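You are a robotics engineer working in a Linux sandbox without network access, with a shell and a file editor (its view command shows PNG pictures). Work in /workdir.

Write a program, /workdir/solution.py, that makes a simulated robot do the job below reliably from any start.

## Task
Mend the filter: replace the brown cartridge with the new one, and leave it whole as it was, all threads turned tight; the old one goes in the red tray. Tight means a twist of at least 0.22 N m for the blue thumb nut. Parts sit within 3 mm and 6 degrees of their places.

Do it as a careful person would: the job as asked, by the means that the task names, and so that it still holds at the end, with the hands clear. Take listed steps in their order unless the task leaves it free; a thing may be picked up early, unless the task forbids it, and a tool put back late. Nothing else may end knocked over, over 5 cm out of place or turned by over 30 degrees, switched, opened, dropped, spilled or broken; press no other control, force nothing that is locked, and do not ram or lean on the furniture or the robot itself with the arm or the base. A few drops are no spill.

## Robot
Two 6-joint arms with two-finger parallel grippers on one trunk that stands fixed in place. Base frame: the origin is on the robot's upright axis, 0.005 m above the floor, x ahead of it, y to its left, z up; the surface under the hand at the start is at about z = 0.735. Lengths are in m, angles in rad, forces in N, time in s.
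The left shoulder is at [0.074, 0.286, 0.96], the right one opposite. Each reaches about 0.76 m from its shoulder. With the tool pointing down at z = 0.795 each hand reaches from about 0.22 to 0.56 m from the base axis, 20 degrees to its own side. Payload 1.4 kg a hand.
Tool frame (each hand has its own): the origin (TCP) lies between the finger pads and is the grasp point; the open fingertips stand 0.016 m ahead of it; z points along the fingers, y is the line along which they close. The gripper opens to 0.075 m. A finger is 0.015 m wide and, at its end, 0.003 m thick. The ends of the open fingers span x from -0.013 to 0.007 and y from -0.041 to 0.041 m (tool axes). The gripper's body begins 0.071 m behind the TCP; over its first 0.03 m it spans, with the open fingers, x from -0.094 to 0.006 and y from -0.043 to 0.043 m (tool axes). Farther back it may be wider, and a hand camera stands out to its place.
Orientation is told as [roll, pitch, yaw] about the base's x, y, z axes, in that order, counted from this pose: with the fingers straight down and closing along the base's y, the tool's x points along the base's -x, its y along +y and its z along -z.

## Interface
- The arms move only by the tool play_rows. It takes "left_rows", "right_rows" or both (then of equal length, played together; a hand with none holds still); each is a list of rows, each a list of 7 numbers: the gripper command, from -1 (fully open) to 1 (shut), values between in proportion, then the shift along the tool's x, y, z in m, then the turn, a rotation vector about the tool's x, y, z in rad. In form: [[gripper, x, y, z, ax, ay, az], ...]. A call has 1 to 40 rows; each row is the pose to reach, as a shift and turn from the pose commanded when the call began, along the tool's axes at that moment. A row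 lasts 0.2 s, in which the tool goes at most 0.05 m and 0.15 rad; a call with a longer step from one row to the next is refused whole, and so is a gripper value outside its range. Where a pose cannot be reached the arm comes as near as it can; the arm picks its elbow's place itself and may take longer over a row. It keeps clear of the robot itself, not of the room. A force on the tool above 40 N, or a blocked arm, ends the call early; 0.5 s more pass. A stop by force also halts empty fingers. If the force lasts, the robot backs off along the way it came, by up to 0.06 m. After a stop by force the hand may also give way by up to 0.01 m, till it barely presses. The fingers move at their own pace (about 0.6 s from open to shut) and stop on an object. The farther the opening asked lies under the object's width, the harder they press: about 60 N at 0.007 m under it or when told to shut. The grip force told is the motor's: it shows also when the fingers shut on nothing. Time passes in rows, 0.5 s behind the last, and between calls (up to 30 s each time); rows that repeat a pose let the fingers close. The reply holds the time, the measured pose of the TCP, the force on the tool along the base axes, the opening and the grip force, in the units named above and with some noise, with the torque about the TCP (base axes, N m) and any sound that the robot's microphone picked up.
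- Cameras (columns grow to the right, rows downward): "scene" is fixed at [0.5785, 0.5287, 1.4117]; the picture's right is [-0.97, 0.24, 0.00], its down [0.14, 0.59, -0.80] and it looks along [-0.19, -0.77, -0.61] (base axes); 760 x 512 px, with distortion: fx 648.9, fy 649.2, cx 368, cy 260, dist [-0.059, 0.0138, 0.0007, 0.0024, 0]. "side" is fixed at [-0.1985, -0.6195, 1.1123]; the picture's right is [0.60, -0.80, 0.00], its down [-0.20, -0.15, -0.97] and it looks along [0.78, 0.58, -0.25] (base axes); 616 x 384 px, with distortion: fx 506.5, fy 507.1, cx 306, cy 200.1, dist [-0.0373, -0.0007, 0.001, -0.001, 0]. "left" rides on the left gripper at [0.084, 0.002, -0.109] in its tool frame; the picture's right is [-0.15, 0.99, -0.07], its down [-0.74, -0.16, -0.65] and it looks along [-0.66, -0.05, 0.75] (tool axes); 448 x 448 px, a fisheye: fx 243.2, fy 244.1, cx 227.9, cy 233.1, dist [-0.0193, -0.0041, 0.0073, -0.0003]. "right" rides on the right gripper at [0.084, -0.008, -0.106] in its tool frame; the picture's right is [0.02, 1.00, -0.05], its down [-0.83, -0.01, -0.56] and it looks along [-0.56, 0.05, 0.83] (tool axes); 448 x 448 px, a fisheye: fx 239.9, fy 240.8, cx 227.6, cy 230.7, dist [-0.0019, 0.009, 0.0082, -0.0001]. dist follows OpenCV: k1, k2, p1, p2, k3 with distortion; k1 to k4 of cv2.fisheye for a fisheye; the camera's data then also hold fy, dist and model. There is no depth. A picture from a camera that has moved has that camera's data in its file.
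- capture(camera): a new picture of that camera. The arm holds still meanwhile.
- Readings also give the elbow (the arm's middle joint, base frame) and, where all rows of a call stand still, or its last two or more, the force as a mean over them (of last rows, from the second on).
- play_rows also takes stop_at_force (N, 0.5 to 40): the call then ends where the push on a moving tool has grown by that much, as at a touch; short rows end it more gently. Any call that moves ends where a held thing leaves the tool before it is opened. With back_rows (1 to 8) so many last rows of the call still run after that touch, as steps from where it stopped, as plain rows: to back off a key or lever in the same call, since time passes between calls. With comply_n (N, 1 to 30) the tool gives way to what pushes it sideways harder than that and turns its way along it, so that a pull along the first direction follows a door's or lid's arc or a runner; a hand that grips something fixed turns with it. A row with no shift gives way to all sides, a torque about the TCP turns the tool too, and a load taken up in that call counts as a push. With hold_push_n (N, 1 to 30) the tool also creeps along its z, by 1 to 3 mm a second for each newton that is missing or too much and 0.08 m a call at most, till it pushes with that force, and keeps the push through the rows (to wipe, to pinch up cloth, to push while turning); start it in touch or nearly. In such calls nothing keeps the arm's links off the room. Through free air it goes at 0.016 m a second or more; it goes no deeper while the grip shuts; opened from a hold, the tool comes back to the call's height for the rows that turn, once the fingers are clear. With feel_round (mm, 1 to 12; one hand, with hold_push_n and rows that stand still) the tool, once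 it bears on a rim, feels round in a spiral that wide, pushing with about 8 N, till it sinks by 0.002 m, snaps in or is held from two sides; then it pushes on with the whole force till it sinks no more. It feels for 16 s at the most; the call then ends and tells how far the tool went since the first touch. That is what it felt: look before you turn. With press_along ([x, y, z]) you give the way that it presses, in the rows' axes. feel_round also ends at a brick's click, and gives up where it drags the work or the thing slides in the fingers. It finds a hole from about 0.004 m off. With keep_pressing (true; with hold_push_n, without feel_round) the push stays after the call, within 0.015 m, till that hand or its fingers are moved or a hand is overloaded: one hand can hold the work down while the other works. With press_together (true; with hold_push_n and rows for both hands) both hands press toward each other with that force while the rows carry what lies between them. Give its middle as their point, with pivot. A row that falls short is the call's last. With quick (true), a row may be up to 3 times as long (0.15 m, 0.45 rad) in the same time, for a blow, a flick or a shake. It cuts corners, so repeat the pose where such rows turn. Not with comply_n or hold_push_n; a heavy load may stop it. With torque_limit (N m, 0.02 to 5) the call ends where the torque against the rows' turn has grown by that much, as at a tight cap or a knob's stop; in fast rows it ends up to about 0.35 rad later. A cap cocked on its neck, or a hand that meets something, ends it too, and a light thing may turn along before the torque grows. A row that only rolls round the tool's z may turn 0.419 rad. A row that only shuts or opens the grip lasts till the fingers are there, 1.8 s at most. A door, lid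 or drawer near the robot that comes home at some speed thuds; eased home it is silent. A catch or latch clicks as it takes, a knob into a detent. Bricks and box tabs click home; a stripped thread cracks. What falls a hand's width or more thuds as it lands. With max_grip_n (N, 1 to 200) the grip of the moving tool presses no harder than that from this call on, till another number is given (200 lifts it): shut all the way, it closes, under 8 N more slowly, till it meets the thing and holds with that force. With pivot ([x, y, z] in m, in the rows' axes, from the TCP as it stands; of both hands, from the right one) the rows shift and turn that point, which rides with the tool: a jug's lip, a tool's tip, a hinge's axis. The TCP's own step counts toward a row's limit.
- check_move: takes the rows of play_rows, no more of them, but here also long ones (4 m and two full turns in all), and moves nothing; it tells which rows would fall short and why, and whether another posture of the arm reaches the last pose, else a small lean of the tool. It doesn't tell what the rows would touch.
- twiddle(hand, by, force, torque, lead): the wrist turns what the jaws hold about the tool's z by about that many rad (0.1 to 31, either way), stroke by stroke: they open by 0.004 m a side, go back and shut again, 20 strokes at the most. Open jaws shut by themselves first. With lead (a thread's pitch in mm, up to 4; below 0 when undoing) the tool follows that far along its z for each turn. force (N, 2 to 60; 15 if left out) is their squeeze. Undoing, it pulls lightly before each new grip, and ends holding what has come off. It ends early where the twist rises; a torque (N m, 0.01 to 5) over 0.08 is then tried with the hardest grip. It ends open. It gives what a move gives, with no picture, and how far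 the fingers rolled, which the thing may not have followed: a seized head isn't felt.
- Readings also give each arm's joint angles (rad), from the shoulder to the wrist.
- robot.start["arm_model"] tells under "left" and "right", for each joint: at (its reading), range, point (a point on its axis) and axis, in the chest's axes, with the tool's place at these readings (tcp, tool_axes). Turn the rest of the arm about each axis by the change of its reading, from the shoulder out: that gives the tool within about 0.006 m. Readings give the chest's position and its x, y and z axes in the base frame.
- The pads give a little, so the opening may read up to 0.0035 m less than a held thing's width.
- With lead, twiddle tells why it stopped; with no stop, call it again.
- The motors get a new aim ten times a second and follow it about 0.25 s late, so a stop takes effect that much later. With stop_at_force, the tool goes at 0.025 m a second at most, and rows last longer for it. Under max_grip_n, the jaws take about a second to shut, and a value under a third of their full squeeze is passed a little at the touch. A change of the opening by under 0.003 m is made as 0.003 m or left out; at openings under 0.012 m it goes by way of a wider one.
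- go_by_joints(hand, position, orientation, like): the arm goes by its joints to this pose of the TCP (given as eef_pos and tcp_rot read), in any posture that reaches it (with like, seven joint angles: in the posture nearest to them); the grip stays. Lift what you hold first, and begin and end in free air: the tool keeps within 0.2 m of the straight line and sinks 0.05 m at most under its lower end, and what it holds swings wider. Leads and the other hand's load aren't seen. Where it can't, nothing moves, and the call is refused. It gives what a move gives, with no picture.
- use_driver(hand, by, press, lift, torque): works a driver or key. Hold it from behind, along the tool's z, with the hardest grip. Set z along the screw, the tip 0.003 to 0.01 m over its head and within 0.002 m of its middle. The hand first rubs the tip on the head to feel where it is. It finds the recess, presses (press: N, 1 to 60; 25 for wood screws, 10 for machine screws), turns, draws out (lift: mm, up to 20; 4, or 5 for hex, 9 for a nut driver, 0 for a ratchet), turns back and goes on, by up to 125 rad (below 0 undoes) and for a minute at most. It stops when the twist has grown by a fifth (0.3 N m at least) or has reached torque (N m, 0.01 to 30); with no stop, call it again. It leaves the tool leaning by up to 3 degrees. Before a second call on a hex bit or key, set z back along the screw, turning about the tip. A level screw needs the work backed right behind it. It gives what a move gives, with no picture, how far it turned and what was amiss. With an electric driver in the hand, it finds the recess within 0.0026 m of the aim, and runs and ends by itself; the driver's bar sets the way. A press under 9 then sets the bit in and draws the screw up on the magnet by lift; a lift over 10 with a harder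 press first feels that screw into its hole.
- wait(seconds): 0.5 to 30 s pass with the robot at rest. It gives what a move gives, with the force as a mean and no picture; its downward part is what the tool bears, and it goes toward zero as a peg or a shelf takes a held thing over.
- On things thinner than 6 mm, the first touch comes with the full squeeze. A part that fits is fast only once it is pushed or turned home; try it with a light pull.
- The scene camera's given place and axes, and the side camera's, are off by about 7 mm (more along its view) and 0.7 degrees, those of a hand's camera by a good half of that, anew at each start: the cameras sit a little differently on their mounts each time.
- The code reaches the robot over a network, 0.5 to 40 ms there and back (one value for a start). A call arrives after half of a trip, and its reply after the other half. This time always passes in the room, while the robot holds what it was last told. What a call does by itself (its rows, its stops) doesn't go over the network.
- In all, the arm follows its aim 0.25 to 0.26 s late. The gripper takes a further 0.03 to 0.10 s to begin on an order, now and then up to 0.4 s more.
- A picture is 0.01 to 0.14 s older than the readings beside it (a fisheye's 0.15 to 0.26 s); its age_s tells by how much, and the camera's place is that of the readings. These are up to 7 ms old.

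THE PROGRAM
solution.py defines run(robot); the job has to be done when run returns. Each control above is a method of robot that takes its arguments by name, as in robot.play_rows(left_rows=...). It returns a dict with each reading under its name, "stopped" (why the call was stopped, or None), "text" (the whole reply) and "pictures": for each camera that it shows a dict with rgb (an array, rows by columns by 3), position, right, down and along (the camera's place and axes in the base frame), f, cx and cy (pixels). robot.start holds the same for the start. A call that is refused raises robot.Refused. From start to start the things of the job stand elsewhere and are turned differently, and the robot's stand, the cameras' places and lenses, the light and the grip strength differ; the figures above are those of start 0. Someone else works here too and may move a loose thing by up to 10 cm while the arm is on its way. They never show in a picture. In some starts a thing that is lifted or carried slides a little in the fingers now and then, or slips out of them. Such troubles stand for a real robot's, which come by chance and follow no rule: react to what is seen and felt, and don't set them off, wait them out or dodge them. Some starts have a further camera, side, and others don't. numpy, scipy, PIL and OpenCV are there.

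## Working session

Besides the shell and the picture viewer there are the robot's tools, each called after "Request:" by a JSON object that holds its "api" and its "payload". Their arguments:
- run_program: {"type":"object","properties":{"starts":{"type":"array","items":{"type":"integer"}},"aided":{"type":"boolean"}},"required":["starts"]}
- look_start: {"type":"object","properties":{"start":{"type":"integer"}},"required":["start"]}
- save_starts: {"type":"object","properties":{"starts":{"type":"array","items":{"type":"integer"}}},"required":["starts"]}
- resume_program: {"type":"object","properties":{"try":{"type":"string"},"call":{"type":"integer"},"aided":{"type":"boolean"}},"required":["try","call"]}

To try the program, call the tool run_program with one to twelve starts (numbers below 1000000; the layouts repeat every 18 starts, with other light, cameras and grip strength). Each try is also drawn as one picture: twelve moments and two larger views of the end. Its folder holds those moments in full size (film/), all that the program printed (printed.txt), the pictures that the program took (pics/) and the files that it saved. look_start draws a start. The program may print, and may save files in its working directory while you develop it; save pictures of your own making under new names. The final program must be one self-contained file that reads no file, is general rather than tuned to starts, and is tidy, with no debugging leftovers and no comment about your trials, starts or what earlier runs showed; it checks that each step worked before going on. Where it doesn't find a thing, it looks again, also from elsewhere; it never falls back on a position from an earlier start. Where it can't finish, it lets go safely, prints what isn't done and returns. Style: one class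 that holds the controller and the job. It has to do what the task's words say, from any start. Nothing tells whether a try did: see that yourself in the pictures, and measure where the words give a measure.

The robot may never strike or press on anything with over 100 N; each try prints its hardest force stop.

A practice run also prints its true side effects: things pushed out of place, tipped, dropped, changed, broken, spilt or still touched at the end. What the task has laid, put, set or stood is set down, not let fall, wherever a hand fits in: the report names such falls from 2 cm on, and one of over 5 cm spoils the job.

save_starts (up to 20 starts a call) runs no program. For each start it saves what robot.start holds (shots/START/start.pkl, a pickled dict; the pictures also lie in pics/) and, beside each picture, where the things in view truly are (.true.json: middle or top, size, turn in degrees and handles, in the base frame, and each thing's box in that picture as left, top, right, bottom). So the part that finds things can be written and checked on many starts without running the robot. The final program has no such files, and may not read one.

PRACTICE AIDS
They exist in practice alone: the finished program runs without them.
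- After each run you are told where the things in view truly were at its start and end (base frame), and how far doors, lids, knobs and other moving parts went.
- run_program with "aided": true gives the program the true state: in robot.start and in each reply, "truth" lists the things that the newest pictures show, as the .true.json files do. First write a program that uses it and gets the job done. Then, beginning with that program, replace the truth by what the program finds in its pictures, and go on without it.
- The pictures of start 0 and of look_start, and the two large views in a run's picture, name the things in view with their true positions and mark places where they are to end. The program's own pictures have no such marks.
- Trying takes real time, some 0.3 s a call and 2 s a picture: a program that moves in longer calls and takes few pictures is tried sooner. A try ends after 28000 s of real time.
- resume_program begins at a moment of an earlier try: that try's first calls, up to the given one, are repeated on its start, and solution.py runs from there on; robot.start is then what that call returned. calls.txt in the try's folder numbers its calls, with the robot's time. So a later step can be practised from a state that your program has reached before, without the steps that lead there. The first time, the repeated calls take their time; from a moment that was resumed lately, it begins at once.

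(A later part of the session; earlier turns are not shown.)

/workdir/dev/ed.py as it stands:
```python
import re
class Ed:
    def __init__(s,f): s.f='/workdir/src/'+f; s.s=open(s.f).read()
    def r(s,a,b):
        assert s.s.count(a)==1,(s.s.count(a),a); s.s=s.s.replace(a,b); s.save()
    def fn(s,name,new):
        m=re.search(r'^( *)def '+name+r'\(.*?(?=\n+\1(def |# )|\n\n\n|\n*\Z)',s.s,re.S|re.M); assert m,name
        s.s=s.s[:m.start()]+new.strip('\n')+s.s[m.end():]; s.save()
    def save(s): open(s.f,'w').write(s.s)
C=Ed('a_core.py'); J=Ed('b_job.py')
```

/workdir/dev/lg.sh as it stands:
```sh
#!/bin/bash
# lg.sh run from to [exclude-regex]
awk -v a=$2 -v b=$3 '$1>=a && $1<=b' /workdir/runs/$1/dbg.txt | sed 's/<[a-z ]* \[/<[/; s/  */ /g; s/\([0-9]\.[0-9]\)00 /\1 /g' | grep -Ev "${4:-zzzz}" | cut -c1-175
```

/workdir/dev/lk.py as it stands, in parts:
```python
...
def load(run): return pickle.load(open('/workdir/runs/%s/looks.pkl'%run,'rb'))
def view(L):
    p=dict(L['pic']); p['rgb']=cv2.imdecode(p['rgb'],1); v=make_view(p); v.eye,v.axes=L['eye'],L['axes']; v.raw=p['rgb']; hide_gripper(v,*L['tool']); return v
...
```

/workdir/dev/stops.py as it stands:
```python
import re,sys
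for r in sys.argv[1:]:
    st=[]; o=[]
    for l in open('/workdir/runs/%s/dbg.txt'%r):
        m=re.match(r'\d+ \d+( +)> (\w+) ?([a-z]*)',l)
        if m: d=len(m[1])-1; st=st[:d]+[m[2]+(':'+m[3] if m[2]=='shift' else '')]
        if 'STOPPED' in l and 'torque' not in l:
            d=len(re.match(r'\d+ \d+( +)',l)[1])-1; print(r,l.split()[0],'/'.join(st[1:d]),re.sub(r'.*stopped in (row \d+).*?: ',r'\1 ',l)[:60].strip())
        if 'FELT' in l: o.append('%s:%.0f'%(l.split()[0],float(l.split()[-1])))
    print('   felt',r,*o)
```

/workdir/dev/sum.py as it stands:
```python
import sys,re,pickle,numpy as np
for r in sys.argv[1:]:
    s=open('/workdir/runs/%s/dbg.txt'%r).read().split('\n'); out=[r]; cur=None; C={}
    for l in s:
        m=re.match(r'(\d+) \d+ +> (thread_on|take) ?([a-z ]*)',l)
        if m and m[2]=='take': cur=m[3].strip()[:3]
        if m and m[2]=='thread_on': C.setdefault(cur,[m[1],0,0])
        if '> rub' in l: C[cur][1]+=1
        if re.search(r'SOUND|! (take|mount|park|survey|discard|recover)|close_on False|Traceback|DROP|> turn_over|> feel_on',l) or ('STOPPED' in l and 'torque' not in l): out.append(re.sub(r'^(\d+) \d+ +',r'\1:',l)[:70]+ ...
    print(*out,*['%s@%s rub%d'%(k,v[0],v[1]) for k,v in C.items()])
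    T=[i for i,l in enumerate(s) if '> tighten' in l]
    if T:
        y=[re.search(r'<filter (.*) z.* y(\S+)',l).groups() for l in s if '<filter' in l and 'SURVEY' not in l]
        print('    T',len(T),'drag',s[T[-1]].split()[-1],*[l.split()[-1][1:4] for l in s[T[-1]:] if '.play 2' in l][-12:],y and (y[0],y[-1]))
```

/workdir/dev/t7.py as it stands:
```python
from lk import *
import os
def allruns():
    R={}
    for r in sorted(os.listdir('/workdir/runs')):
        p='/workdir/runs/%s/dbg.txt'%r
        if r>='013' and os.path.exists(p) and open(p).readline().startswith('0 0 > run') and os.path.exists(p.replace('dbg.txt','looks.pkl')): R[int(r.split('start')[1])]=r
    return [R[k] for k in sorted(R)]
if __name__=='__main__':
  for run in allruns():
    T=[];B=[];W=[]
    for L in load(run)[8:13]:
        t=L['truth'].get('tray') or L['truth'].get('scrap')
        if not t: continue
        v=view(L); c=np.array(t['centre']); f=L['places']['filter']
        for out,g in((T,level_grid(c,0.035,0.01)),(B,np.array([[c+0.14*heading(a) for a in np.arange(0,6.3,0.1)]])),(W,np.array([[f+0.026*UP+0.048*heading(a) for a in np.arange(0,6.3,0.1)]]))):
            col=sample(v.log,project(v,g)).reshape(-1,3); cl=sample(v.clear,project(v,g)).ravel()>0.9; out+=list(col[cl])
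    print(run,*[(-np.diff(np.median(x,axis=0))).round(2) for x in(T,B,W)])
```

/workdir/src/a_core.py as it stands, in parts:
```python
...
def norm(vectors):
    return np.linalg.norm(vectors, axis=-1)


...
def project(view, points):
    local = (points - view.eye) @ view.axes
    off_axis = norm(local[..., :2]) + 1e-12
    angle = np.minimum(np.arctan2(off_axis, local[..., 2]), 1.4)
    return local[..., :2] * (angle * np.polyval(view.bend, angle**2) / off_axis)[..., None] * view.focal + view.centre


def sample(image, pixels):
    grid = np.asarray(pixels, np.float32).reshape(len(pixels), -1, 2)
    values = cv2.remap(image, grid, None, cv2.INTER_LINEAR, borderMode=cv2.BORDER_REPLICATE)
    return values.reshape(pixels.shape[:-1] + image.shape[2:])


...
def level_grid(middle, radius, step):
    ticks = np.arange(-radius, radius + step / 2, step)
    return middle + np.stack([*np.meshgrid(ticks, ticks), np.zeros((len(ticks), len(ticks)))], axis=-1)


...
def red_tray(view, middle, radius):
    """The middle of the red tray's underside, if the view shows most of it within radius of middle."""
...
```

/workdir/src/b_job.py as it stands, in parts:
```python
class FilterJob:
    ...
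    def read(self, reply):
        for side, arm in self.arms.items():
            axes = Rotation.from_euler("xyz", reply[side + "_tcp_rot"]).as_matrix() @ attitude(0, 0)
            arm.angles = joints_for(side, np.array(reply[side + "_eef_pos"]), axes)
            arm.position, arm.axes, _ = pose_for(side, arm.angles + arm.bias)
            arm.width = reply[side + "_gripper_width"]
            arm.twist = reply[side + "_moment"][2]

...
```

Request:
{"api": "run_program", "payload": {"starts": [100,101,102,103,104,105,106,107,108,109,110,111], "aided": false}}

```text
start 100: the program ran to its end; ended at 871 s after 751 calls; force stops 0; side effects: none; picture: runs/025_start100/film.png
truly, at the start (base frame, m): white filter base middle [0.439, 0.211, 0.813], turned -87.0 degrees; new cartridge middle [0.479, 0.42, 0.778], turned 97.0 degrees; orange pressure plate middle [0.426, 0.221, 0.855], turned -87.0 degrees; clear flask middle [0.426, 0.221, 0.816], turned -87.0 degrees; black sealing washer middle [0.426, 0.221, 0.875], turned -87.0 degrees; blue thumb nut middle [0.426, 0.221, 0.895], turned -144.0 degrees; brown cartridge middle [0.426, 0.221, 0.804], turned -87.0 degrees; scrap top [0.485, -0.154, 0.74], turned -92.0 degrees; red tray middle [0.485, -0.154, 0.75], turned -92.0 degrees; binder clip middle [0.194, 0.102, 0.744], turned -110.0 degrees
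truly, at the end (base frame, m): white filter base middle [0.439, 0.211, 0.813], turned -87.0 degrees; new cartridge middle [0.426, 0.221, 0.804], turned 48.0 degrees; orange pressure plate middle [0.426, 0.221, 0.855], turned -136.0 degrees; clear flask middle [0.426, 0.22, 0.816], turned -87.0 degrees; black sealing washer middle [0.426, 0.221, 0.875], turned -86.0 degrees; blue thumb nut middle [0.426, 0.221, 0.893], turned 1.0 degrees; brown cartridge middle [0.491, -0.164, 0.782], turned -121.0 degrees; scrap top [0.485, -0.154, 0.74], turned -92.0 degrees
The filter is mended and the old cartridge is in the tray.

start 101: the program ran to its end; ended at 965 s after 874 calls; force stops 0; side effects: none; picture: runs/025_start101/film.png
truly, at the start (base frame, m): white filter base middle [0.509, 0.174, 0.823], turned -157.0 degrees; new cartridge middle [0.348, 0.213, 0.788], turned -118.0 degrees; orange pressure plate middle [0.514, 0.19, 0.864], turned -157.0 degrees; clear flask middle [0.514, 0.19, 0.825], turned -157.0 degrees; black sealing washer middle [0.514, 0.19, 0.884], turned -157.0 degrees; blue thumb nut middle [0.514, 0.19, 0.904], turned 94.0 degrees; brown cartridge middle [0.514, 0.19, 0.814], turned -157.0 degrees; scrap top [0.553, -0.051, 0.749], turned -88.0 degrees; binder clip middle [0.275, 0.283, 0.754], turned -79.0 degrees; red tray middle [0.553, -0.051, 0.759], turned -88.0 degrees
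truly, at the end (base frame, m): white filter base middle [0.509, 0.174, 0.823], turned -158.0 degrees; new cartridge middle [0.515, 0.19, 0.814], turned -163.0 degrees; orange pressure plate middle [0.514, 0.191, 0.864], turned -159.0 degrees; clear flask middle [0.514, 0.19, 0.825], turned 114.0 degrees; black sealing washer middle [0.514, 0.191, 0.884], turned -158.0 degrees; blue thumb nut middle [0.514, 0.19, 0.902], turned -143.0 degrees; brown cartridge middle [0.575, -0.059, 0.792], turned -122.0 degrees; scrap top [0.553, -0.051, 0.749], turned -88.0 degrees; binder clip middle [0.275, 0.283, 0.754], turned -79.0 degrees
The filter is mended and the old cartridge is in the tray.

start 102: the program ran to its end; ended at 66 s after 34 calls; force stops 0; side effects: none; picture: runs/025_start102/film.png
truly, at the start (base frame, m): white filter base middle [0.468, 0.324, 0.814], turned -120.0 degrees; new cartridge middle [0.562, 0.144, 0.779], turned 72.0 degrees; orange pressure plate middle [0.462, 0.34, 0.855], turned -120.0 degrees; clear flask middle [0.462, 0.34, 0.816], turned -120.0 degrees; black sealing washer middle [0.462, 0.34, 0.875], turned -120.0 degrees; blue thumb nut middle [0.462, 0.34, 0.894], turned 71.0 degrees; brown cartridge middle [0.462, 0.34, 0.805], turned -120.0 degrees; scrap top [0.466, -0.189, 0.74], turned -77.0 degrees; red tray middle [0.466, -0.189, 0.75], turned -77.0 degrees; binder clip middle [0.249, 0.144, 0.745], turned -42.0 degrees
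truly, at the end (base frame, m): white filter base middle [0.468, 0.324, 0.814], turned -120.0 degrees; new cartridge middle [0.562, 0.144, 0.779], turned 72.0 degrees; orange pressure plate middle [0.462, 0.34, 0.855], turned -120.0 degrees; clear flask middle [0.462, 0.34, 0.816], turned -120.0 degrees; black sealing washer middle [0.462, 0.34, 0.875], turned -120.0 degrees; blue thumb nut middle [0.462, 0.34, 0.894], turned 71.0 degrees; brown cartridge middle [0.462, 0.34, 0.805], turned -120.0 degrees; scrap top [0.466, -0.189, 0.74], turned -77.0 degrees
Stopped, because the red tray is not to be seen. Not done: find the things; take off the nut; take off the washer; take off the flask; take off the plate; put the old cartridge in the tray; fit the new cartridge; fit the plate; fit the flask; fit the washer; fit the nut.

start 103: the program ran to its end; ended at 987 s after 845 calls; force stops 0; side effects: none; picture: runs/025_start103/film.png
truly, at the start (base frame, m): white filter base middle [0.49, 0.226, 0.809], turned -23.0 degrees; new cartridge middle [0.501, 0.426, 0.774], turned 177.0 degrees; orange pressure plate middle [0.475, 0.219, 0.85], turned -23.0 degrees; clear flask middle [0.475, 0.219, 0.811], turned -23.0 degrees; black sealing washer middle [0.475, 0.219, 0.87], turned -23.0 degrees; blue thumb nut middle [0.475, 0.219, 0.888], turned 124.0 degrees; brown cartridge middle [0.475, 0.219, 0.8], turned -23.0 degrees; scrap top [0.489, -0.186, 0.735], turned -107.0 degrees; binder clip middle [0.258, 0.129, 0.74], turned -40.0 degrees; red tray middle [0.489, -0.186, 0.745], turned -107.0 degrees
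truly, at the end (base frame, m): white filter base middle [0.49, 0.226, 0.809], turned -23.0 degrees; new cartridge middle [0.476, 0.219, 0.8], turned 169.0 degrees; orange pressure plate middle [0.476, 0.219, 0.85], turned -17.0 degrees; clear flask middle [0.476, 0.219, 0.811], turned -23.0 degrees; black sealing washer middle [0.476, 0.219, 0.87], turned -22.0 degrees; blue thumb nut middle [0.475, 0.219, 0.888], turned 122.0 degrees; brown cartridge middle [0.494, -0.187, 0.778], turned -94.0 degrees; scrap top [0.489, -0.186, 0.735], turned -107.0 degrees
The filter is mended and the old cartridge is in the tray.

start 104: the program ran to its end; ended at 1154 s after 1044 calls; force stops 0; side effects: none; picture: runs/025_start104/film.png
truly, at the start (base frame, m): white filter base middle [0.476, -0.073, 0.81], turned -108.0 degrees; new cartridge middle [0.644, -0.12, 0.775], turned 65.0 degrees; orange pressure plate middle [0.467, -0.059, 0.851], turned -108.0 degrees; clear flask middle [0.467, -0.059, 0.812], turned -108.0 degrees; black sealing washer middle [0.467, -0.059, 0.871], turned -108.0 degrees; blue thumb nut middle [0.467, -0.059, 0.889], turned -108.0 degrees; brown cartridge middle [0.467, -0.059, 0.801], turned -108.0 degrees; scrap top [0.333, -0.501, 0.736], turned -142.0 degrees; binder clip middle [0.304, -0.059, 0.741], turned -62.0 degrees; red tray middle [0.333, -0.501, 0.746], turned -142.0 degrees
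truly, at the end (base frame, m): white filter base middle [0.476, -0.074, 0.81], turned -108.0 degrees; new cartridge middle [0.468, -0.059, 0.801], turned 2.0 degrees; orange pressure plate middle [0.468, -0.059, 0.851], turned -109.0 degrees; clear flask middle [0.467, -0.059, 0.812], turned -112.0 degrees; black sealing washer middle [0.467, -0.059, 0.871], turned -112.0 degrees; blue thumb nut middle [0.468, -0.059, 0.889], turned -99.0 degrees; brown cartridge middle [0.335, -0.504, 0.779], turned -121.0 degrees; scrap top [0.333, -0.501, 0.736], turned -142.0 degrees; red tray middle [0.333, -0.501, 0.746], turned -142.0 degrees
The filter is mended and the old cartridge is in the tray.

start 105: the program ran to its end; ended at 1020 s after 870 calls; force stops 0; side effects: none; picture: runs/025_start105/film.png
truly, at the start (base frame, m): white filter base middle [0.438, 0.168, 0.812], turned -94.0 degrees; new cartridge middle [0.606, 0.346, 0.777], turned 91.0 degrees; orange pressure plate middle [0.426, 0.18, 0.853], turned -94.0 degrees; clear flask middle [0.426, 0.18, 0.814], turned -94.0 degrees; black sealing washer middle [0.426, 0.18, 0.873], turned -94.0 degrees; blue thumb nut middle [0.426, 0.18, 0.891], turned -94.0 degrees; brown cartridge middle [0.426, 0.18, 0.803], turned -94.0 degrees; scrap top [0.596, -0.157, 0.738], turned -74.0 degrees; binder clip middle [0.266, 0.108, 0.743], turned -50.0 degrees; red tray middle [0.596, -0.157, 0.748], turned -74.0 degrees
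truly, at the end (base frame, m): white filter base middle [0.438, 0.169, 0.812], turned -94.0 degrees; new cartridge middle [0.427, 0.18, 0.803], turned 68.0 degrees; orange pressure plate middle [0.426, 0.18, 0.853], turned -92.0 degrees; clear flask middle [0.427, 0.18, 0.814], turned -92.0 degrees; black sealing washer middle [0.427, 0.18, 0.873], turned -90.0 degrees; blue thumb nut middle [0.426, 0.18, 0.891], turned 55.0 degrees; brown cartridge middle [0.599, -0.16, 0.781], turned -137.0 degrees; scrap top [0.596, -0.157, 0.738], turned -74.0 degrees
The filter is mended and the old cartridge is in the tray.

start 106: the program ran to its end; ended at 1045 s after 902 calls; force stops 0; side effects: none; picture: runs/025_start106/film.png
truly, at the start (base frame, m): white filter base middle [0.46, 0.177, 0.82], turned -75.0 degrees; new cartridge middle [0.409, 0.416, 0.785], turned -160.0 degrees; orange pressure plate middle [0.445, 0.184, 0.862], turned -75.0 degrees; clear flask middle [0.445, 0.184, 0.823], turned -75.0 degrees; black sealing washer middle [0.445, 0.184, 0.882], turned -75.0 degrees; blue thumb nut middle [0.445, 0.184, 0.901], turned -49.0 degrees; brown cartridge middle [0.445, 0.184, 0.811], turned -75.0 degrees; scrap top [0.546, -0.155, 0.747], turned -99.0 degrees; red tray middle [0.546, -0.155, 0.757], turned -99.0 degrees; binder clip middle [0.264, 0.268, 0.751], turned -79.0 degrees
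truly, at the end (base frame, m): white filter base middle [0.46, 0.177, 0.82], turned -75.0 degrees; new cartridge middle [0.445, 0.184, 0.811], turned 164.0 degrees; orange pressure plate middle [0.445, 0.184, 0.862], turned -77.0 degrees; clear flask middle [0.446, 0.184, 0.823], turned -74.0 degrees; black sealing washer middle [0.445, 0.184, 0.882], turned -77.0 degrees; blue thumb nut middle [0.445, 0.184, 0.9], turned -63.0 degrees; brown cartridge middle [0.558, -0.173, 0.789], turned -106.0 degrees; scrap top [0.546, -0.155, 0.747], turned -99.0 degrees; binder clip middle [0.264, 0.268, 0.751], turned -79.0 degrees
Trying again, because the nut does not take the thread.
The filter is mended and the old cartridge is in the tray.

start 107: the program ran to its end; ended at 933 s after 833 calls; force stops 0; side effects: none; picture: runs/025_start107/film.png
truly, at the start (base frame, m): white filter base middle [0.433, 0.431, 0.811], turned -129.0 degrees; new cartridge middle [0.45, 0.591, 0.776], turned 88.0 degrees; orange pressure plate middle [0.43, 0.447, 0.853], turned -129.0 degrees; clear flask middle [0.43, 0.447, 0.814], turned -129.0 degrees; black sealing washer middle [0.43, 0.447, 0.873], turned -129.0 degrees; blue thumb nut middle [0.43, 0.447, 0.891], turned 2.0 degrees; brown cartridge middle [0.43, 0.447, 0.802], turned -129.0 degrees; scrap top [0.436, 0.209, 0.738], turned -103.0 degrees
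truly, at the end (base frame, m): white filter base middle [0.433, 0.431, 0.811], turned -129.0 degrees; new cartridge middle [0.43, 0.446, 0.802], turned 101.0 degrees; orange pressure plate middle [0.43, 0.447, 0.853], turned -129.0 degrees; clear flask middle [0.43, 0.446, 0.814], turned -128.0 degrees; black sealing washer middle [0.43, 0.447, 0.873], turned -126.0 degrees; blue thumb nut middle [0.43, 0.447, 0.891], turned -25.0 degrees; brown cartridge middle [0.436, 0.206, 0.78], turned 166.0 degrees; scrap top [0.436, 0.209, 0.738], turned -103.0 degrees
The filter is mended and the old cartridge is in the tray.

start 108: the program ran to its end; ended at 1509 s after 1332 calls; force stops 0; side effects: none; picture: runs/025_start108/film.png
truly, at the start (base frame, m): white filter base middle [0.466, -0.036, 0.813], turned -116.0 degrees; new cartridge middle [0.63, -0.037, 0.778], turned 57.0 degrees; orange pressure plate middle [0.459, -0.021, 0.854], turned -116.0 degrees; clear flask middle [0.459, -0.021, 0.815], turned -116.0 degrees; black sealing washer middle [0.459, -0.021, 0.874], turned -116.0 degrees; blue thumb nut middle [0.459, -0.021, 0.893], turned -18.0 degrees; brown cartridge middle [0.459, -0.021, 0.804], turned -116.0 degrees; scrap top [0.389, -0.24, 0.739], turned 79.0 degrees; binder clip middle [0.255, -0.085, 0.744], turned -87.0 degrees; red tray middle [0.389, -0.24, 0.749], turned 79.0 degrees
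truly, at the end (base frame, m): white filter base middle [0.466, -0.036, 0.813], turned -116.0 degrees; new cartridge middle [0.46, -0.02, 0.804], turned 88.0 degrees; orange pressure plate middle [0.459, -0.02, 0.854], turned -112.0 degrees; clear flask middle [0.46, -0.02, 0.815], turned -104.0 degrees; black sealing washer middle [0.459, -0.021, 0.874], turned -105.0 degrees; blue thumb nut middle [0.46, -0.021, 0.892], turned -39.0 degrees; brown cartridge middle [0.405, -0.241, 0.782], turned 169.0 degrees; scrap top [0.389, -0.24, 0.739], turned 79.0 degrees; red tray middle [0.389, -0.24, 0.749], turned 79.0 degrees
Trying again, because the filter is not to be seen.
Trying again, because the flask does not go down the rod.
Trying again, because the flask is lost.
The filter is mended and the old cartridge is in the tray.

start 109: the program ran to its end; ended at 846 s after 735 calls; force stops 0; side effects: none; picture: runs/025_start109/film.png
truly, at the start (base frame, m): white filter base middle [0.384, 0.216, 0.815], turned -77.0 degrees; new cartridge middle [0.407, 0.353, 0.78], turned -118.0 degrees; orange pressure plate middle [0.369, 0.224, 0.857], turned -77.0 degrees; clear flask middle [0.369, 0.224, 0.818], turned -77.0 degrees; black sealing washer middle [0.369, 0.224, 0.877], turned -77.0 degrees; blue thumb nut middle [0.369, 0.224, 0.895], turned 134.0 degrees; brown cartridge middle [0.369, 0.224, 0.806], turned -77.0 degrees; scrap top [0.502, -0.17, 0.742], turned -93.0 degrees; red tray middle [0.502, -0.17, 0.752], turned -93.0 degrees; binder clip middle [0.21, 0.104, 0.746], turned -48.0 degrees
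truly, at the end (base frame, m): white filter base middle [0.384, 0.216, 0.815], turned -77.0 degrees; new cartridge middle [0.37, 0.224, 0.806], turned -142.0 degrees; orange pressure plate middle [0.37, 0.224, 0.857], turned -79.0 degrees; clear flask middle [0.37, 0.224, 0.818], turned -77.0 degrees; black sealing washer middle [0.37, 0.224, 0.877], turned -77.0 degrees; blue thumb nut middle [0.369, 0.224, 0.895], turned -71.0 degrees; brown cartridge middle [0.521, -0.192, 0.784], turned -111.0 degrees; scrap top [0.503, -0.17, 0.742], turned -93.0 degrees
The filter is mended and the old cartridge is in the tray.

start 110: the program ran to its end; ended at 971 s after 865 calls; force stops 0; side effects: none; picture: runs/025_start110/film.png
truly, at the start (base frame, m): white filter base middle [0.452, 0.362, 0.808], turned -47.0 degrees; new cartridge middle [0.424, 0.575, 0.773], turned -60.0 degrees; orange pressure plate middle [0.435, 0.362, 0.849], turned -47.0 degrees; clear flask middle [0.435, 0.362, 0.81], turned -47.0 degrees; black sealing washer middle [0.435, 0.362, 0.869], turned -47.0 degrees; blue thumb nut middle [0.435, 0.362, 0.887], turned -47.0 degrees; brown cartridge middle [0.435, 0.362, 0.799], turned -47.0 degrees; scrap top [0.525, 0.159, 0.734], turned 41.0 degrees; binder clip middle [0.216, 0.202, 0.746], turned 158.0 degrees
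truly, at the end (base frame, m): white filter base middle [0.451, 0.362, 0.808], turned -48.0 degrees; new cartridge middle [0.435, 0.362, 0.799], turned -90.0 degrees; orange pressure plate middle [0.435, 0.362, 0.849], turned -51.0 degrees; clear flask middle [0.436, 0.362, 0.81], turned -48.0 degrees; black sealing washer middle [0.435, 0.362, 0.869], turned -37.0 degrees; blue thumb nut middle [0.435, 0.362, 0.887], turned 83.0 degrees; brown cartridge middle [0.525, 0.157, 0.777], turned -24.0 degrees; scrap top [0.525, 0.158, 0.734], turned 41.0 degrees; binder clip middle [0.216, 0.202, 0.746], turned 158.0 degrees
The filter is mended and the old cartridge is in the tray.

start 111: the program ran to its end; ended at 1234 s after 1114 calls; force stops 1, the hardest at 40 N; side effects: none; picture: runs/025_start111/film.png
truly, at the start (base frame, m): white filter base middle [0.529, 0.294, 0.811], turned -131.0 degrees; new cartridge middle [0.508, 0.426, 0.776], turned -22.0 degrees; orange pressure plate middle [0.526, 0.311, 0.852], turned -131.0 degrees; clear flask middle [0.526, 0.311, 0.813], turned -131.0 degrees; black sealing washer middle [0.526, 0.311, 0.872], turned -131.0 degrees; blue thumb nut middle [0.526, 0.311, 0.89], turned -131.0 degrees; brown cartridge middle [0.526, 0.311, 0.802], turned -131.0 degrees; scrap top [0.525, -0.111, 0.737], turned -104.0 degrees; red tray middle [0.525, -0.111, 0.747], turned -104.0 degrees; binder clip middle [0.181, 0.247, 0.742], turned -72.0 degrees
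truly, at the end (base frame, m): white filter base middle [0.528, 0.294, 0.811], turned -131.0 degrees; new cartridge middle [0.527, 0.31, 0.802], turned -86.0 degrees; orange pressure plate middle [0.526, 0.311, 0.852], turned -132.0 degrees; clear flask middle [0.527, 0.31, 0.813], turned -129.0 degrees; black sealing washer middle [0.527, 0.311, 0.872], turned -131.0 degrees; blue thumb nut middle [0.526, 0.31, 0.89], turned 14.0 degrees; brown cartridge middle [0.536, -0.122, 0.78], turned -142.0 degrees; scrap top [0.525, -0.111, 0.737], turned -104.0 degrees; binder clip middle [0.181, 0.247, 0.742], turned -72.0 degrees
Trying again, because the plate does not go down the rod.
The filter is mended and the old cartridge is in the tray.
```

```bash
cd /workdir && python3 dev/sum.py $(ls runs | grep ^025) | cut -c1-420; python3 dev/stops.py $(ls runs | grep ^025); cat dev/t8.py; python3 dev/lk.py 025_start102 4 0.9 - 19:40r >/dev/null
```

```text
025_start100 464:> feel_on_rod flask(fla); new@303 rub0 pla@361 rub0 fla@424 rub0 was@515 rub0 nut@565 rub0
    T 2 drag 0.020 .06 .28 .39 .47 .55 0.0 []
025_start101 523:> feel_on_rod flask(fla); new@355 rub0 pla@412 rub0 fla@478 rub0 was@577 rub0 nut@621 rub0
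    T 1 drag 0.040 .34 .28 .41 .29 .35 .47 .48 .35 .35 .41 .05 0.0 []
025_start102 32:! survey RuntimeError('the red tray is not to be seen')(None);
025_start103 552:> feel_on_rod flask(fla); new@388 rub0 pla@442 rub1 fla@512 rub0 was@603 rub1 nut@655 rub0
    T 2 drag 0.040 .20 .30 .38 .42 .38 .48 .51 .03 []
025_start104 610:> feel_on_rod flask(fla); new@437 rub1 pla@495 rub0 fla@565 rub0 was@662 rub6 nut@771 rub0
    T 1 drag 0.030 .18 .19 .26 .37 .37 .39 .37 .37 .44 .41 .58 .04 []
025_start105 568:> feel_on_rod flask(fla); new@407 rub0 pla@460 rub0 fla@526 rub0 was@621 rub0 nut@674 rub0
    T 2 drag 0.050 .24 .33 .36 .41 .45 .50 0.0 []
025_start106 481:> feel_on_rod flask(fla); 689:! mount RuntimeError('the nut does not take the thread')(nut); new@322 rub0 pla@378 rub0 fla@440 rub0 was@532 rub0 nut@584 rub2
    T 2 drag 0.040 .22 .35 .42 .43 .49 0.0 []
025_start107 535:> feel_on_rod flask(fla); new@327 rub0 pla@381 rub2 fla@492 rub0 was@589 rub0 nut@643 rub0
    T 2 drag 0.030 .19 .35 .40 .48 .52 .00 []
025_start108 399:! mount RuntimeError('the filter is not to be seen')(new); 811:! mount RuntimeError('the flask does not go down the rod')(fla); 857:! recover RuntimeError('the flask is lost')(fla); 940:> feel_on_rod flask(fla); new@388 rub0 pla@497 rub0 fla@559 rub14 was@996 rub0 nut@1056 rub0
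    T 2 drag 0.030 .14 .32 .34 .40 .42 .56 .00 []
025_start109 458:> feel_on_rod flask(fla); new@310 rub0 pla@363 rub0 fla@417 rub0 was@510 rub0 nut@557 rub0
    T 2 drag 0.050 .32 .33 .32 .39 .37 .33 .41 .39 .47 .45 .42 0.0 []
025_start110 560:> feel_on_rod flask(fla); new@366 rub0 pla@423 rub2 fla@520 rub0 was@611 rub0 nut@665 rub1
    T 2 drag 0.050 .21 .24 .28 .28 .31 .26 .38 .41 .44 .45 .47 0.0 []
025_start111 577:STOPPED stopped in row 24 (left hand): the force on the tool passe(pla); 620:! mount RuntimeError('the plate does not go down the rod')(pla); 809:> feel_on_rod flask(fla); new@364 rub0 pla@420 rub15 fla@763 rub0 was@861 rub0 nut@917 rub0
    T 2 drag 0.040 .24 .33 .32 .32 .35 .38 .44 .45 .53 0.0 []
   felt 025_start100 494:137
   felt 025_start101 556:137
   felt 025_start102
   felt 025_start103 587:137
   felt 025_start104 641:138
   felt 025_start105 600:138
   felt 025_start106 511:137
   felt 025_start107 568:138
   felt 025_start108 975:137
   felt 025_start109 489:138
   felt 025_start110 590:137
025_start111 577 shift:plate/mount/thread_on/rub row 24 the force on the tool passed its limit at 40 N (the r
   felt 025_start111 840:137
from t7 import *
for run in allruns():
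    o=[]; Ls=load(run)
    ft=[int(l.split()[0])+1 for l in open('/workdir/runs/%s/dbg.txt'%run) if '> find_tray' in l]
    for L in Ls[8:13]+[L for L in Ls if L['n'] in ft]:
        t=L['truth'].get('tray') or L['truth'].get('scrap')
        if not t: continue
        v=view(L); c=np.array(t['centre']); near=L['n'] in ft
        r=red_tray(v,L['places']['tray'],0.24) if near else red_tray(v,L['places']['filter'],0.8)
        vis=sample(v.clear,project(v,level_grid(c,0.06,0.01))).mean()
        o.append(('*' if near else '')+('-(%.1f)'%vis if r is None else '%d'%(1000*norm((r-c)[:2]))))
    print(run,*o)
```

View /workdir/pics/o.png

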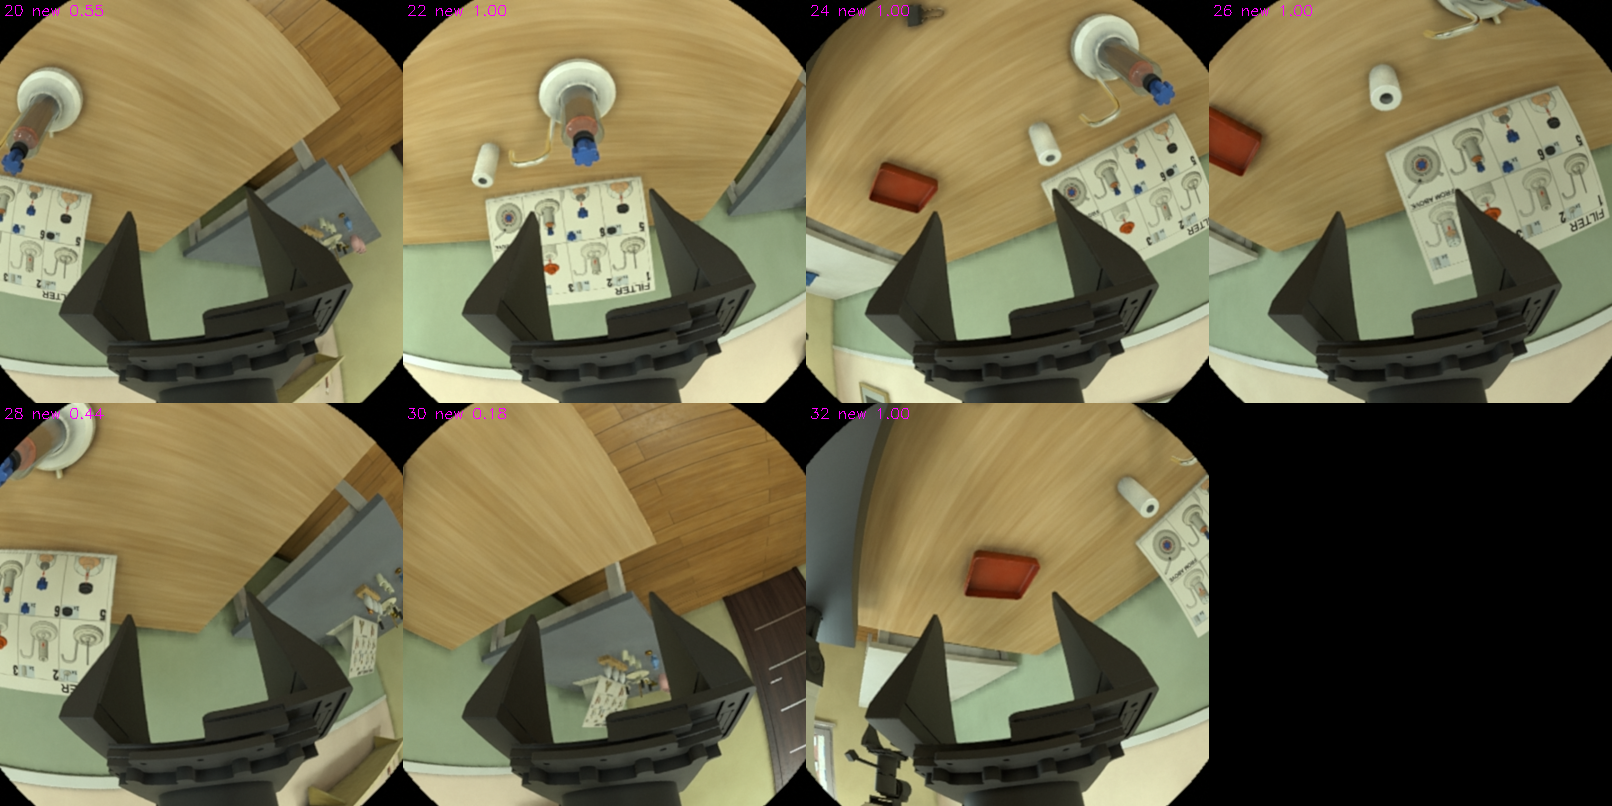

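```bash
cd /workdir && cat dev/t7.py | head -12; cat > dev/t14.py <<'E'
from t7 import *
import glob,os,json
TR={}
for s in range(18):
    for f in glob.glob('/workdir/shots/%d/pics/*.true.json'%s)+glob.glob('/workdir/shots/%d/pics/*.true.json'%(s+18)):
        d=json.load(open(f)); d=d if isinstance(d,list) else next(v for v in d.values() if isinstance(v,list))
        for t in d:
            if t['name'] in('scrap','red tray'): TR[s]=np.array(t.get('centre') or t.get('top'))
def runs():
    seen={}
    for r in sorted(glob.glob('/workdir/runs/*')):
        if os.path.exists(r+'/looks.pkl') and '> survey' in open(r+'/dbg.txt').read(3000) and int(os.path.basename(r)[:3])>=14: seen[int(r.split('start')[1])]=os.path.basename(r)
    return seen
if __name__=='__main__':
  for s,run in runs().items():
    c=TR[s%18].copy(); o=[]
    for L in load(run)[8:15]:
        v=view(L); c[2]=L['places']['filter'][2]+0.022
        g=level_grid(c,0.13,0.005); p=project(v,g); d=norm(g-c); ok=sample(v.clear,p)>0.9; col=sample(v.log,p)
        if ok[d<0.07].mean()>0.9:
            a,b=(np.median(col[m&ok],axis=0) for m in(d<0.05,d>0.115)); o.append([a[0]-a[1],a[1]-a[2],b[0]-b[1],b[1]-b[2]])
    print(run,np.mean(o,axis=0).round(2),len(o))
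E
cd dev; python3 t14.py
```

```text
from lk import *
import os
def allruns():
    R={}
    for r in sorted(os.listdir('/workdir/runs')):
        p='/workdir/runs/%s/dbg.txt'%r
        if r>='013' and os.path.exists(p) and open(p).readline().startswith('0 0 > run') and os.path.exists(p.replace('dbg.txt','looks.pkl')): R[int(r.split('start')[1])]=r
    return [R[k] for k in sorted(R)]
if __name__=='__main__':
  for run in allruns():
    T=[];B=[];W=[]
    for L in load(run)[8:13]:
014_start0 [0.72 0.2  0.16 0.24] 2
014_start1 [0.83 0.13 0.1  0.6 ] 2
014_start14 [0.77 0.18 0.28 0.33] 4
016_start2 [0.87 0.05 0.19 0.33] 3
014_start5 [0.89 0.27 0.12 0.33] 6
016_start10 [0.82 0.11 0.06 0.34] 2
016_start3 [1.05 0.03 0.16 0.48] 2
016_start4 [0.82 0.24 0.22 0.43] 2
016_start6 [0.84 0.12 0.24 0.35] 3
016_start7 [ 0.82 -0.06  0.19  0.1 ] 3
016_start8 [0.98 0.16 0.14 0.33] 3
016_start9 [0.77 0.25 0.14 0.66] 1
017_start11 [0.88 0.12 0.14 0.56] 2
017_start12 [0.87 0.07 0.19 0.52] 1
017_start13 [0.94 0.09 0.28 0.4 ] 2
017_start15 [1.04 0.14 0.2  0.73] 2
017_start16 [0.83 0.16 0.16 0.6 ] 2
017_start17 [0.96 0.23 0.22 0.3 ] 2
022_start18 nan 0
017_start19 [1.   0.09 0.21 0.4 ] 2
017_start20 [0.93 0.1  0.18 0.7 ] 2
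017_start21 [0.79 0.13 0.18 0.34] 2
017_start22 [0.74 0.12 0.1  0.3 ] 2
017_start23 [0.94 0.31 0.17 0.57] 6
021_start24 [0.98 0.2  0.17 0.37] 2
021_start25 [0.84 0.1  0.1  0.44] 1
021_start26 [0.82 0.13 0.17 0.37] 3
022_start27 [0.87 0.33 0.26 0.59] 1
022_start28 [0.86 0.32 0.25 0.18] 2
021_start29 [0.88 0.09 0.33 0.33] 2
021_start30 [0.95 0.07 0.28 0.23] 1
021_start31 [0.99 0.14 0.39 0.29] 2
022_start32 nan 0
022_start33 [0.92 0.19 0.33 0.4 ] 2
022_start34 [1.02 0.04 0.32 0.5 ] 2
022_start35 [0.88 0.18 0.22 0.46] 2
022_start36 [0.97 0.23 0.34 0.34] 2
025_start100 [0.81 0.14 0.07 0.43] 2
025_start101 [ 0.87 -0.02  0.07  0.58] 4
025_start102 [0.75 0.57 0.14 0.43] 2
025_start103 [0.76 0.32 0.05 0.44] 2
025_start104 [0.82 0.23 0.11 0.62] 1
025_start105 [0.78 0.07 0.07 0.27] 1
025_start106 [ 0.94 -0.03  0.27  0.18] 2
025_start107 [0.94 0.13 0.09 0.56] 2
025_start108 nan 0
025_start109 [0.84 0.15 0.13 0.29] 2
025_start110 [0.89 0.35 0.18 0.44] 3
025_start111 [0.86 0.14 0.23 0.51] 1
numpy/_core/fromnumeric.py:3860: RuntimeWarning: Mean of empty slice.
  return _methods._mean(a, axis=axis, dtype=dtype,
numpy/_core/_methods.py:144: RuntimeWarning: invalid value encountered in scalar divide
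  ret = ret.dtype.type(ret / rcount)
```

```bash
cd /workdir && PYTHONPATH=dev python3 - <<'E'
from ed import *
C.r('(green - blue < 0.7 * redness)','(green - blue < 1.3 * redness)')
C.r('(0.35, 0.45, 0.55, 0.65)','(0.3, 0.4, 0.5, 0.6, 0.7)')
E
cat > dev/t8.py <<'E'
from t14 import *
for s,run in runs().items():
    o=[]; Ls=load(run); txt=open('/workdir/runs/%s/dbg.txt'%run).read().split('\n')
    ft=[int(l.split()[0])+1 for l in txt if '> find_tray' in l]; end=next((int(l.split()[0]) for l in txt if 'SURVEY' in l),99)
    for L in [L for L in Ls[8:] if L['n']<=end]+[L for L in Ls if L['n'] in ft]:
        t=L['truth'].get('tray') or L['truth'].get('scrap')
        v=view(L); c=np.array(t['centre']) if t else TR[s%18]; near=L['n'] in ft
        r=red_tray(v,L['places']['tray'],0.24) if near else red_tray(v,L['places']['filter'],0.8)
        vis=sample(v.clear,project(v,level_grid(c,0.06,0.01))).mean()
        if r is not None or vis>0.2: o.append(('*' if near else '')+('-(%.1f)'%vis if r is None else '%d'%(1000*norm((r-c)[:2]))))
    print(run[9:],*o,end=' | ')
E
cd dev; python3 t8.py
```

```text
0 14 10 *9 | 1 3 13 *20 | 14 13 *11 | 2 8 6 *5 | 5 17 24 *25 | 10 5 8 *11 | 3 7 5 *11 | 4 7 3 *10 | 6 19 7 15 *14 | 7 16 12 17 *12 | 8 16 19 17 *21 | 9 31 13 12 *6 | 11 8 14 *19 | 12 9 9 *24 | 13 4 22 *30 | 15 14 13 *16 | 16 7 9 *19 | 17 4 6 *5 | 18 14 15 *8 *9 | 19 11 14 *17 | 20 -(0.4) 8 5 *6 | 21 7 6 *12 | 22 6 3 *9 | 23 16 22 *24 | 24 -(0.3) 7 14 *17 *24 | 25 18 13 | 26 17 21 18 *22 *23 | 27 13 14 | 28 3 7 *7 *7 | 29 9 17 *13 *19 | 30 11 *30 | 31 8 22 *32 | 32 15 19 *10 *10 | 33 14 14 *18 *16 | 34 5 6 *14 *-(0.5) | 35 2 5 *4 *4 | 36 12 10 *9 *10 | 100 3 4 *9 *11 | 101 8 16 15 20 *26 *30 | 102 11 13 15 | 103 7 23 *45 *3 *4 *5 | 104 14 15 *11 *12 | 105 9 13 *16 *14 | 106 -(0.5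) 10 10 *11 *14 | 107 3 5 *4 *3 | 108 24 37 *16 *14 | 109 5 16 *20 *-(0.3) | 110 12 7 *8 *9 | 111 10 6 *13 *-(0.5) | 
```

```bash
cd /workdir && dev/lg.sh 025_start108 384 400 'at_rod' | cut -c1-140; python3 dev/lk.py 025_start108 4 0.9 - 388:399 >/dev/null
```

```text
384 436 spot new cartridge p=[638.6 -32.6 726.9] q=0.753 s=0.652 tilt[-0.7 0.0] 
384 436 sight new cartridge p=[638.6 -32.6 726.9] q=0.753 s=0.652 tilt[-0.7 0.0] 
384 436 > set_jaws 0.0 25
385 438 .play 2 [634.8 -36.9 801.9] w 40.6 F [-3.6, -1.0, 0.2] Mz 0.010
385 438 < close_on True
385 438 > lift
386 440 .play 7 [634.4 -36.2 803.0] w 40.6 F [3.6, 1.2, -0.3] Mz 0.020
387 442 .play 6 [630.7 -38.2 811.0] w 40.6 F [-0.7, 0.7, -0.5] Mz -0.030
388 442 watch new cartridge [54.0 -0.9 52.3] lean 49.746 
388 442 > mount
388 442 > thread_on -0.260 0.026
389 445 .play 13 [630.0 -39.1 1001.8] w 40.6 F [1.4, 1.1, -0.2] Mz 0.030
390 449 .play 18 [460.6 -11.7 1003.9] w 40.6 F [-1.1, -2.5, -0.1] Mz 0.000
391 451 .play 4 [462.5 -10.9 981.0] w 40.6 F [0.9, 0.4, 1.0] Mz -0.020
392 451 watch new cartridge [54.1 -1.1 51.5] lean 49.977 
392 451 spot filter None 
392 451 spot filter None 
393 452 .play 4 [461.8 -11.5 1002.1] w 40.6 F [-0.7, -0.6, -2.1] Mz 0.030
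394 456 .play 15 [365.0 -87.6 1027.2] w 40.6 F [-0.6, -0.2, -1.7] Mz -0.020
395 456 spot filter None 
396 458 .play 9 [420.5 -133.2 1025.5] w 40.6 F [-2.7, -0.5, -1.5] Mz -0.030
397 458 spot filter None 
398 462 .play 18 [340.0 -15.1 1027.0] w 40.6 F [-1.3, -1.3, -1.9] Mz 0.010
399 462 spot filter None 
399 462 ! thread_on RuntimeError('the filter is not to be seen')
399 462 ! mount RuntimeError('the filter is not to be seen')
399 462 > recover new cartridge
399 462 > lift
400 465 .play 7 [341.8 -13.2 1033.8] w 40.6 F [-2.1, -2.7, -1.5] Mz 0.030
```

View /workdir/pics/o.png

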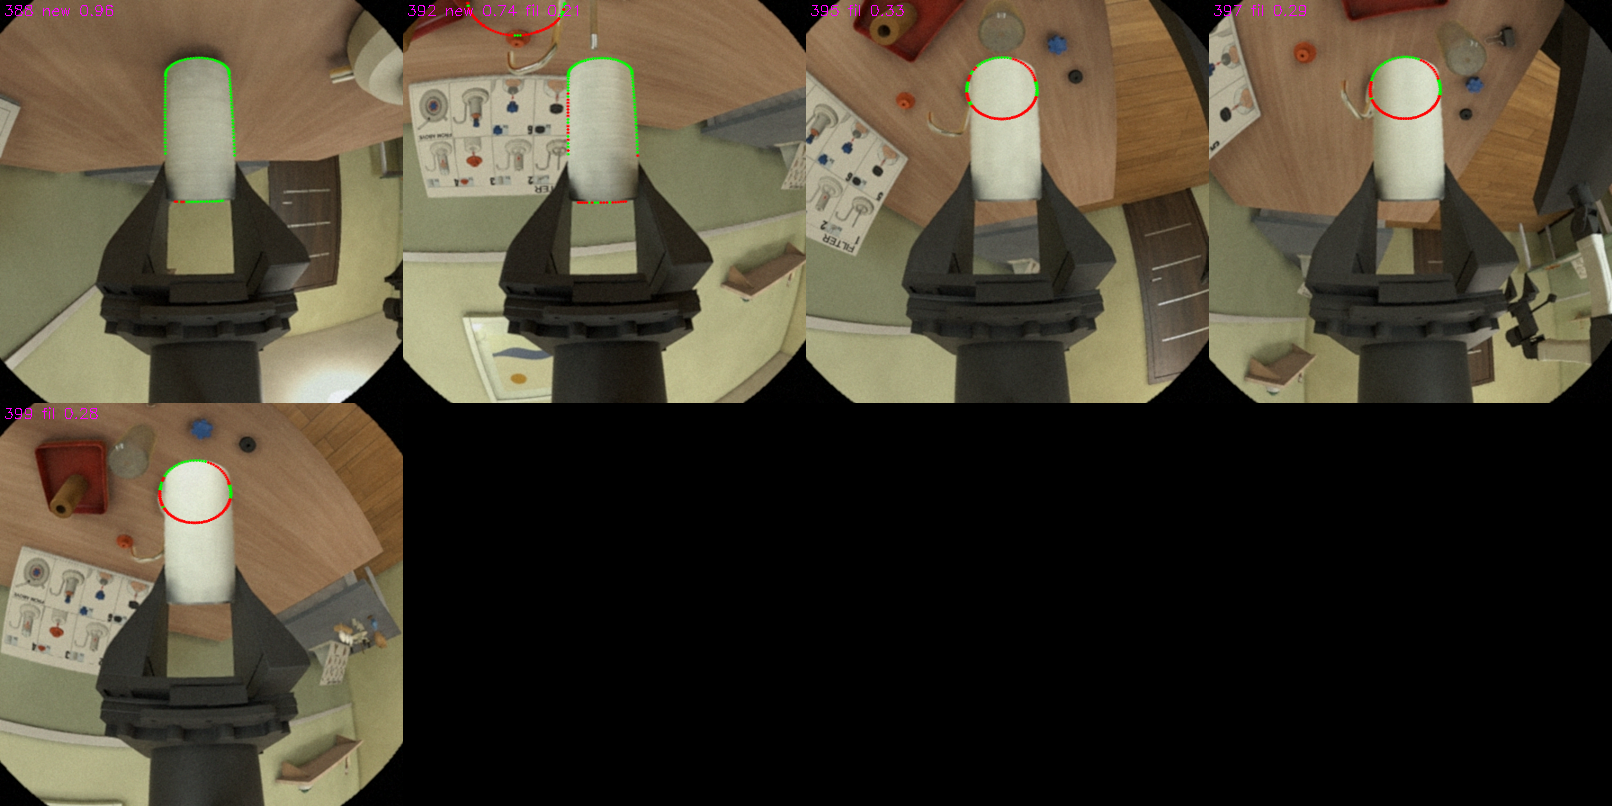

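```bash
cd /workdir && dev/lg.sh 025_start108 548 680 'at_rod|\.play|spot filter|> lower|set_jaws|best_grip|spot flask' | cut -c1-130; grep -E 'bias' runs/025_start108/dbg.txt;  python3 dev/lk.py 025_start108 5 1.6 120,0,340,300 555:600 >/dev/null
```

```text
548 612 sight flask p=[345.0 -97.6 720.3] q=0.552 s=0.486 tilt[-0.1 0.1] 
550 614 sight flask p=[344.7 -97.3 721.3] q=0.573 s=0.489 tilt[0.0 0.0] 
552 615 sight flask p=[344.7 -96.9 721.6] q=0.604 s=0.522 tilt[-0.1 -0.1] 
554 617 sight flask p=[344.8 -96.7 721.8] q=0.583 s=0.5 tilt[0.1 0.0] 
556 621 < close_on True
556 621 > lift
559 625 watch flask [42.8 -0.0 84.4] lean 29.929 
559 625 > mount
559 625 > thread_on -0.265 0.026
563 633 watch flask [42.8 -0.0 84.4] lean 29.929 
563 633 over_rod 0.171 err [-2.1 2.7 13.0] foot [-0.1 3.8 184.1] 
565 634 watch flask [42.8 -0.0 84.4] lean 29.929 
565 634 over_rod 0.171 err [0.1 2.2 -3.4] foot [0.9 2.3 167.6] 
567 636 watch flask [42.8 -0.0 84.4] lean 29.929 
567 636 over_rod 0.171 err [1.0 -0.2 -3.4] foot [1.2 -0.0 167.5] 
568 636 over_rod 0.125 err [1.3 -0.1 42.4] foot [1.3 -0.1 167.4] 
570 638 over_rod 0.125 err [1.6 -0.5 0.5] foot [2.0 -0.1 125.5] 
571 638 over_rod 0.080 err [1.7 -0.5 45.5] foot [2.1 -0.2 125.5] 
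573 640 over_rod 0.080 err [1.9 -1.1 3.1] foot [2.1 -0.6 83.1] 
575 641 over_rod 0.060 err [1.9 -0.4 23.2] foot [2.0 0.2 83.2] 
577 643 over_rod 0.060 err [1.6 -0.7 0.4] foot [2.3 -0.3 60.4] 
579 644 over_rod 0.060 err [1.7 -0.6 0.2] foot [2.5 -0.5 60.2] 
590 653 < lower True
591 653 over_rod 0.026 err [1.4 -0.6 21.3] foot [2.3 -1.4 47.4] 
591 653 > rub [461.8 -14.2 845.2] M 0.003
596 662 < lower True
597 662 over_rod 0.026 err [2.7 1.5 21.2] foot [4.3 1.8 47.3] 
597 662 > rub [461.2 -14.4 845.1] M 0.004
601 671 < lower True
602 671 over_rod 0.026 err [2.5 1.4 21.2] foot [4.0 1.7 47.3] 
602 671 > lift
608 681 watch flask [42.8 -0.0 84.4] lean 29.929 
608 681 over_rod 0.171 err [-5.4 1.6 11.3] foot [-5.5 2.1 182.3] 
610 682 watch flask [42.8 -0.0 84.4] lean 29.929 
610 682 over_rod 0.171 err [0.6 -0.0 4.9] foot [0.6 0.6 175.9] 
612 684 watch flask [42.8 -0.0 84.4] lean 29.929 
612 684 over_rod 0.171 err [-0.0 -0.4 -2.5] foot [-1.2 -0.8 168.5] 
613 684 over_rod 0.125 err [-0.2 -0.4 43.4] foot [-1.1 -0.8 168.4] 
615 686 over_rod 0.125 err [0.1 0.2 -5.4] foot [-1.3 -0.3 119.6] 
617 687 over_rod 0.080 err [0.3 0.4 44.4] foot [0.0 0.5 124.4] 
619 689 over_rod 0.080 err [2.7 2.1 5.7] foot [3.6 3.3 85.7] 
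621 691 over_rod 0.060 err [-0.7 -0.7 16.7] foot [-0.8 -0.9 76.7] 
623 692 over_rod 0.060 err [0.7 0.3 0.8] foot [0.7 0.6 60.8] 
633 700 < lower True
634 700 over_rod 0.026 err [1.0 0.2 21.0] foot [1.6 0.6 47.0] 
634 700 > rub [462.5 -15.9 845.7] M 0.003
638 708 < lower True
639 708 over_rod 0.026 err [1.8 0.7 21.0] foot [3.3 1.2 47.1] 
639 708 > rub [462.1 -15.1 845.9] M 0.004
643 717 < lower True
644 717 over_rod 0.026 err [1.7 1.2 21.2] foot [3.4 1.3 47.3] 
644 717 > lift
650 727 watch flask [42.8 -0.0 84.4] lean 29.929 
650 727 over_rod 0.171 err [-6.1 1.1 6.0] foot [-5.9 1.6 177.0] 
652 728 watch flask [42.8 -0.0 84.4] lean 29.929 
652 728 over_rod 0.171 err [-0.4 0.3 0.2] foot [-0.2 0.6 171.2] 
653 728 over_rod 0.125 err [-0.1 0.4 45.8] foot [0.1 0.5 170.7] 
655 731 over_rod 0.125 err [2.2 1.0 -3.2] foot [1.5 0.7 121.8] 
657 732 over_rod 0.080 err [-1.0 -1.8 42.7] foot [-1.3 -1.6 122.7] 
659 734 over_rod 0.080 err [2.0 0.7 5.7] foot [2.7 1.6 85.7] 
661 736 over_rod 0.060 err [1.0 -0.9 16.6] foot [-0.5 -0.3 76.6] 
663 737 over_rod 0.060 err [1.4 0.2 0.7] foot [0.3 0.8 60.7] 
673 744 < lower True
674 744 over_rod 0.026 err [2.0 -0.4 20.7] foot [1.7 -1.0 46.8] 
674 744 > rub [460.3 -14.5 845.5] M 0.003
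678 753 < lower True
679 753 over_rod 0.026 err [2.1 -0.3 20.8] foot [2.7 -0.2 46.9] 
679 753 > rub [460.0 -14.3 845.7] M 0.004
18 30   bias [0.1 0.9 0.7 -2.1 -0.5 -6.4] cam [82.2 -6.8 -102.9]
```

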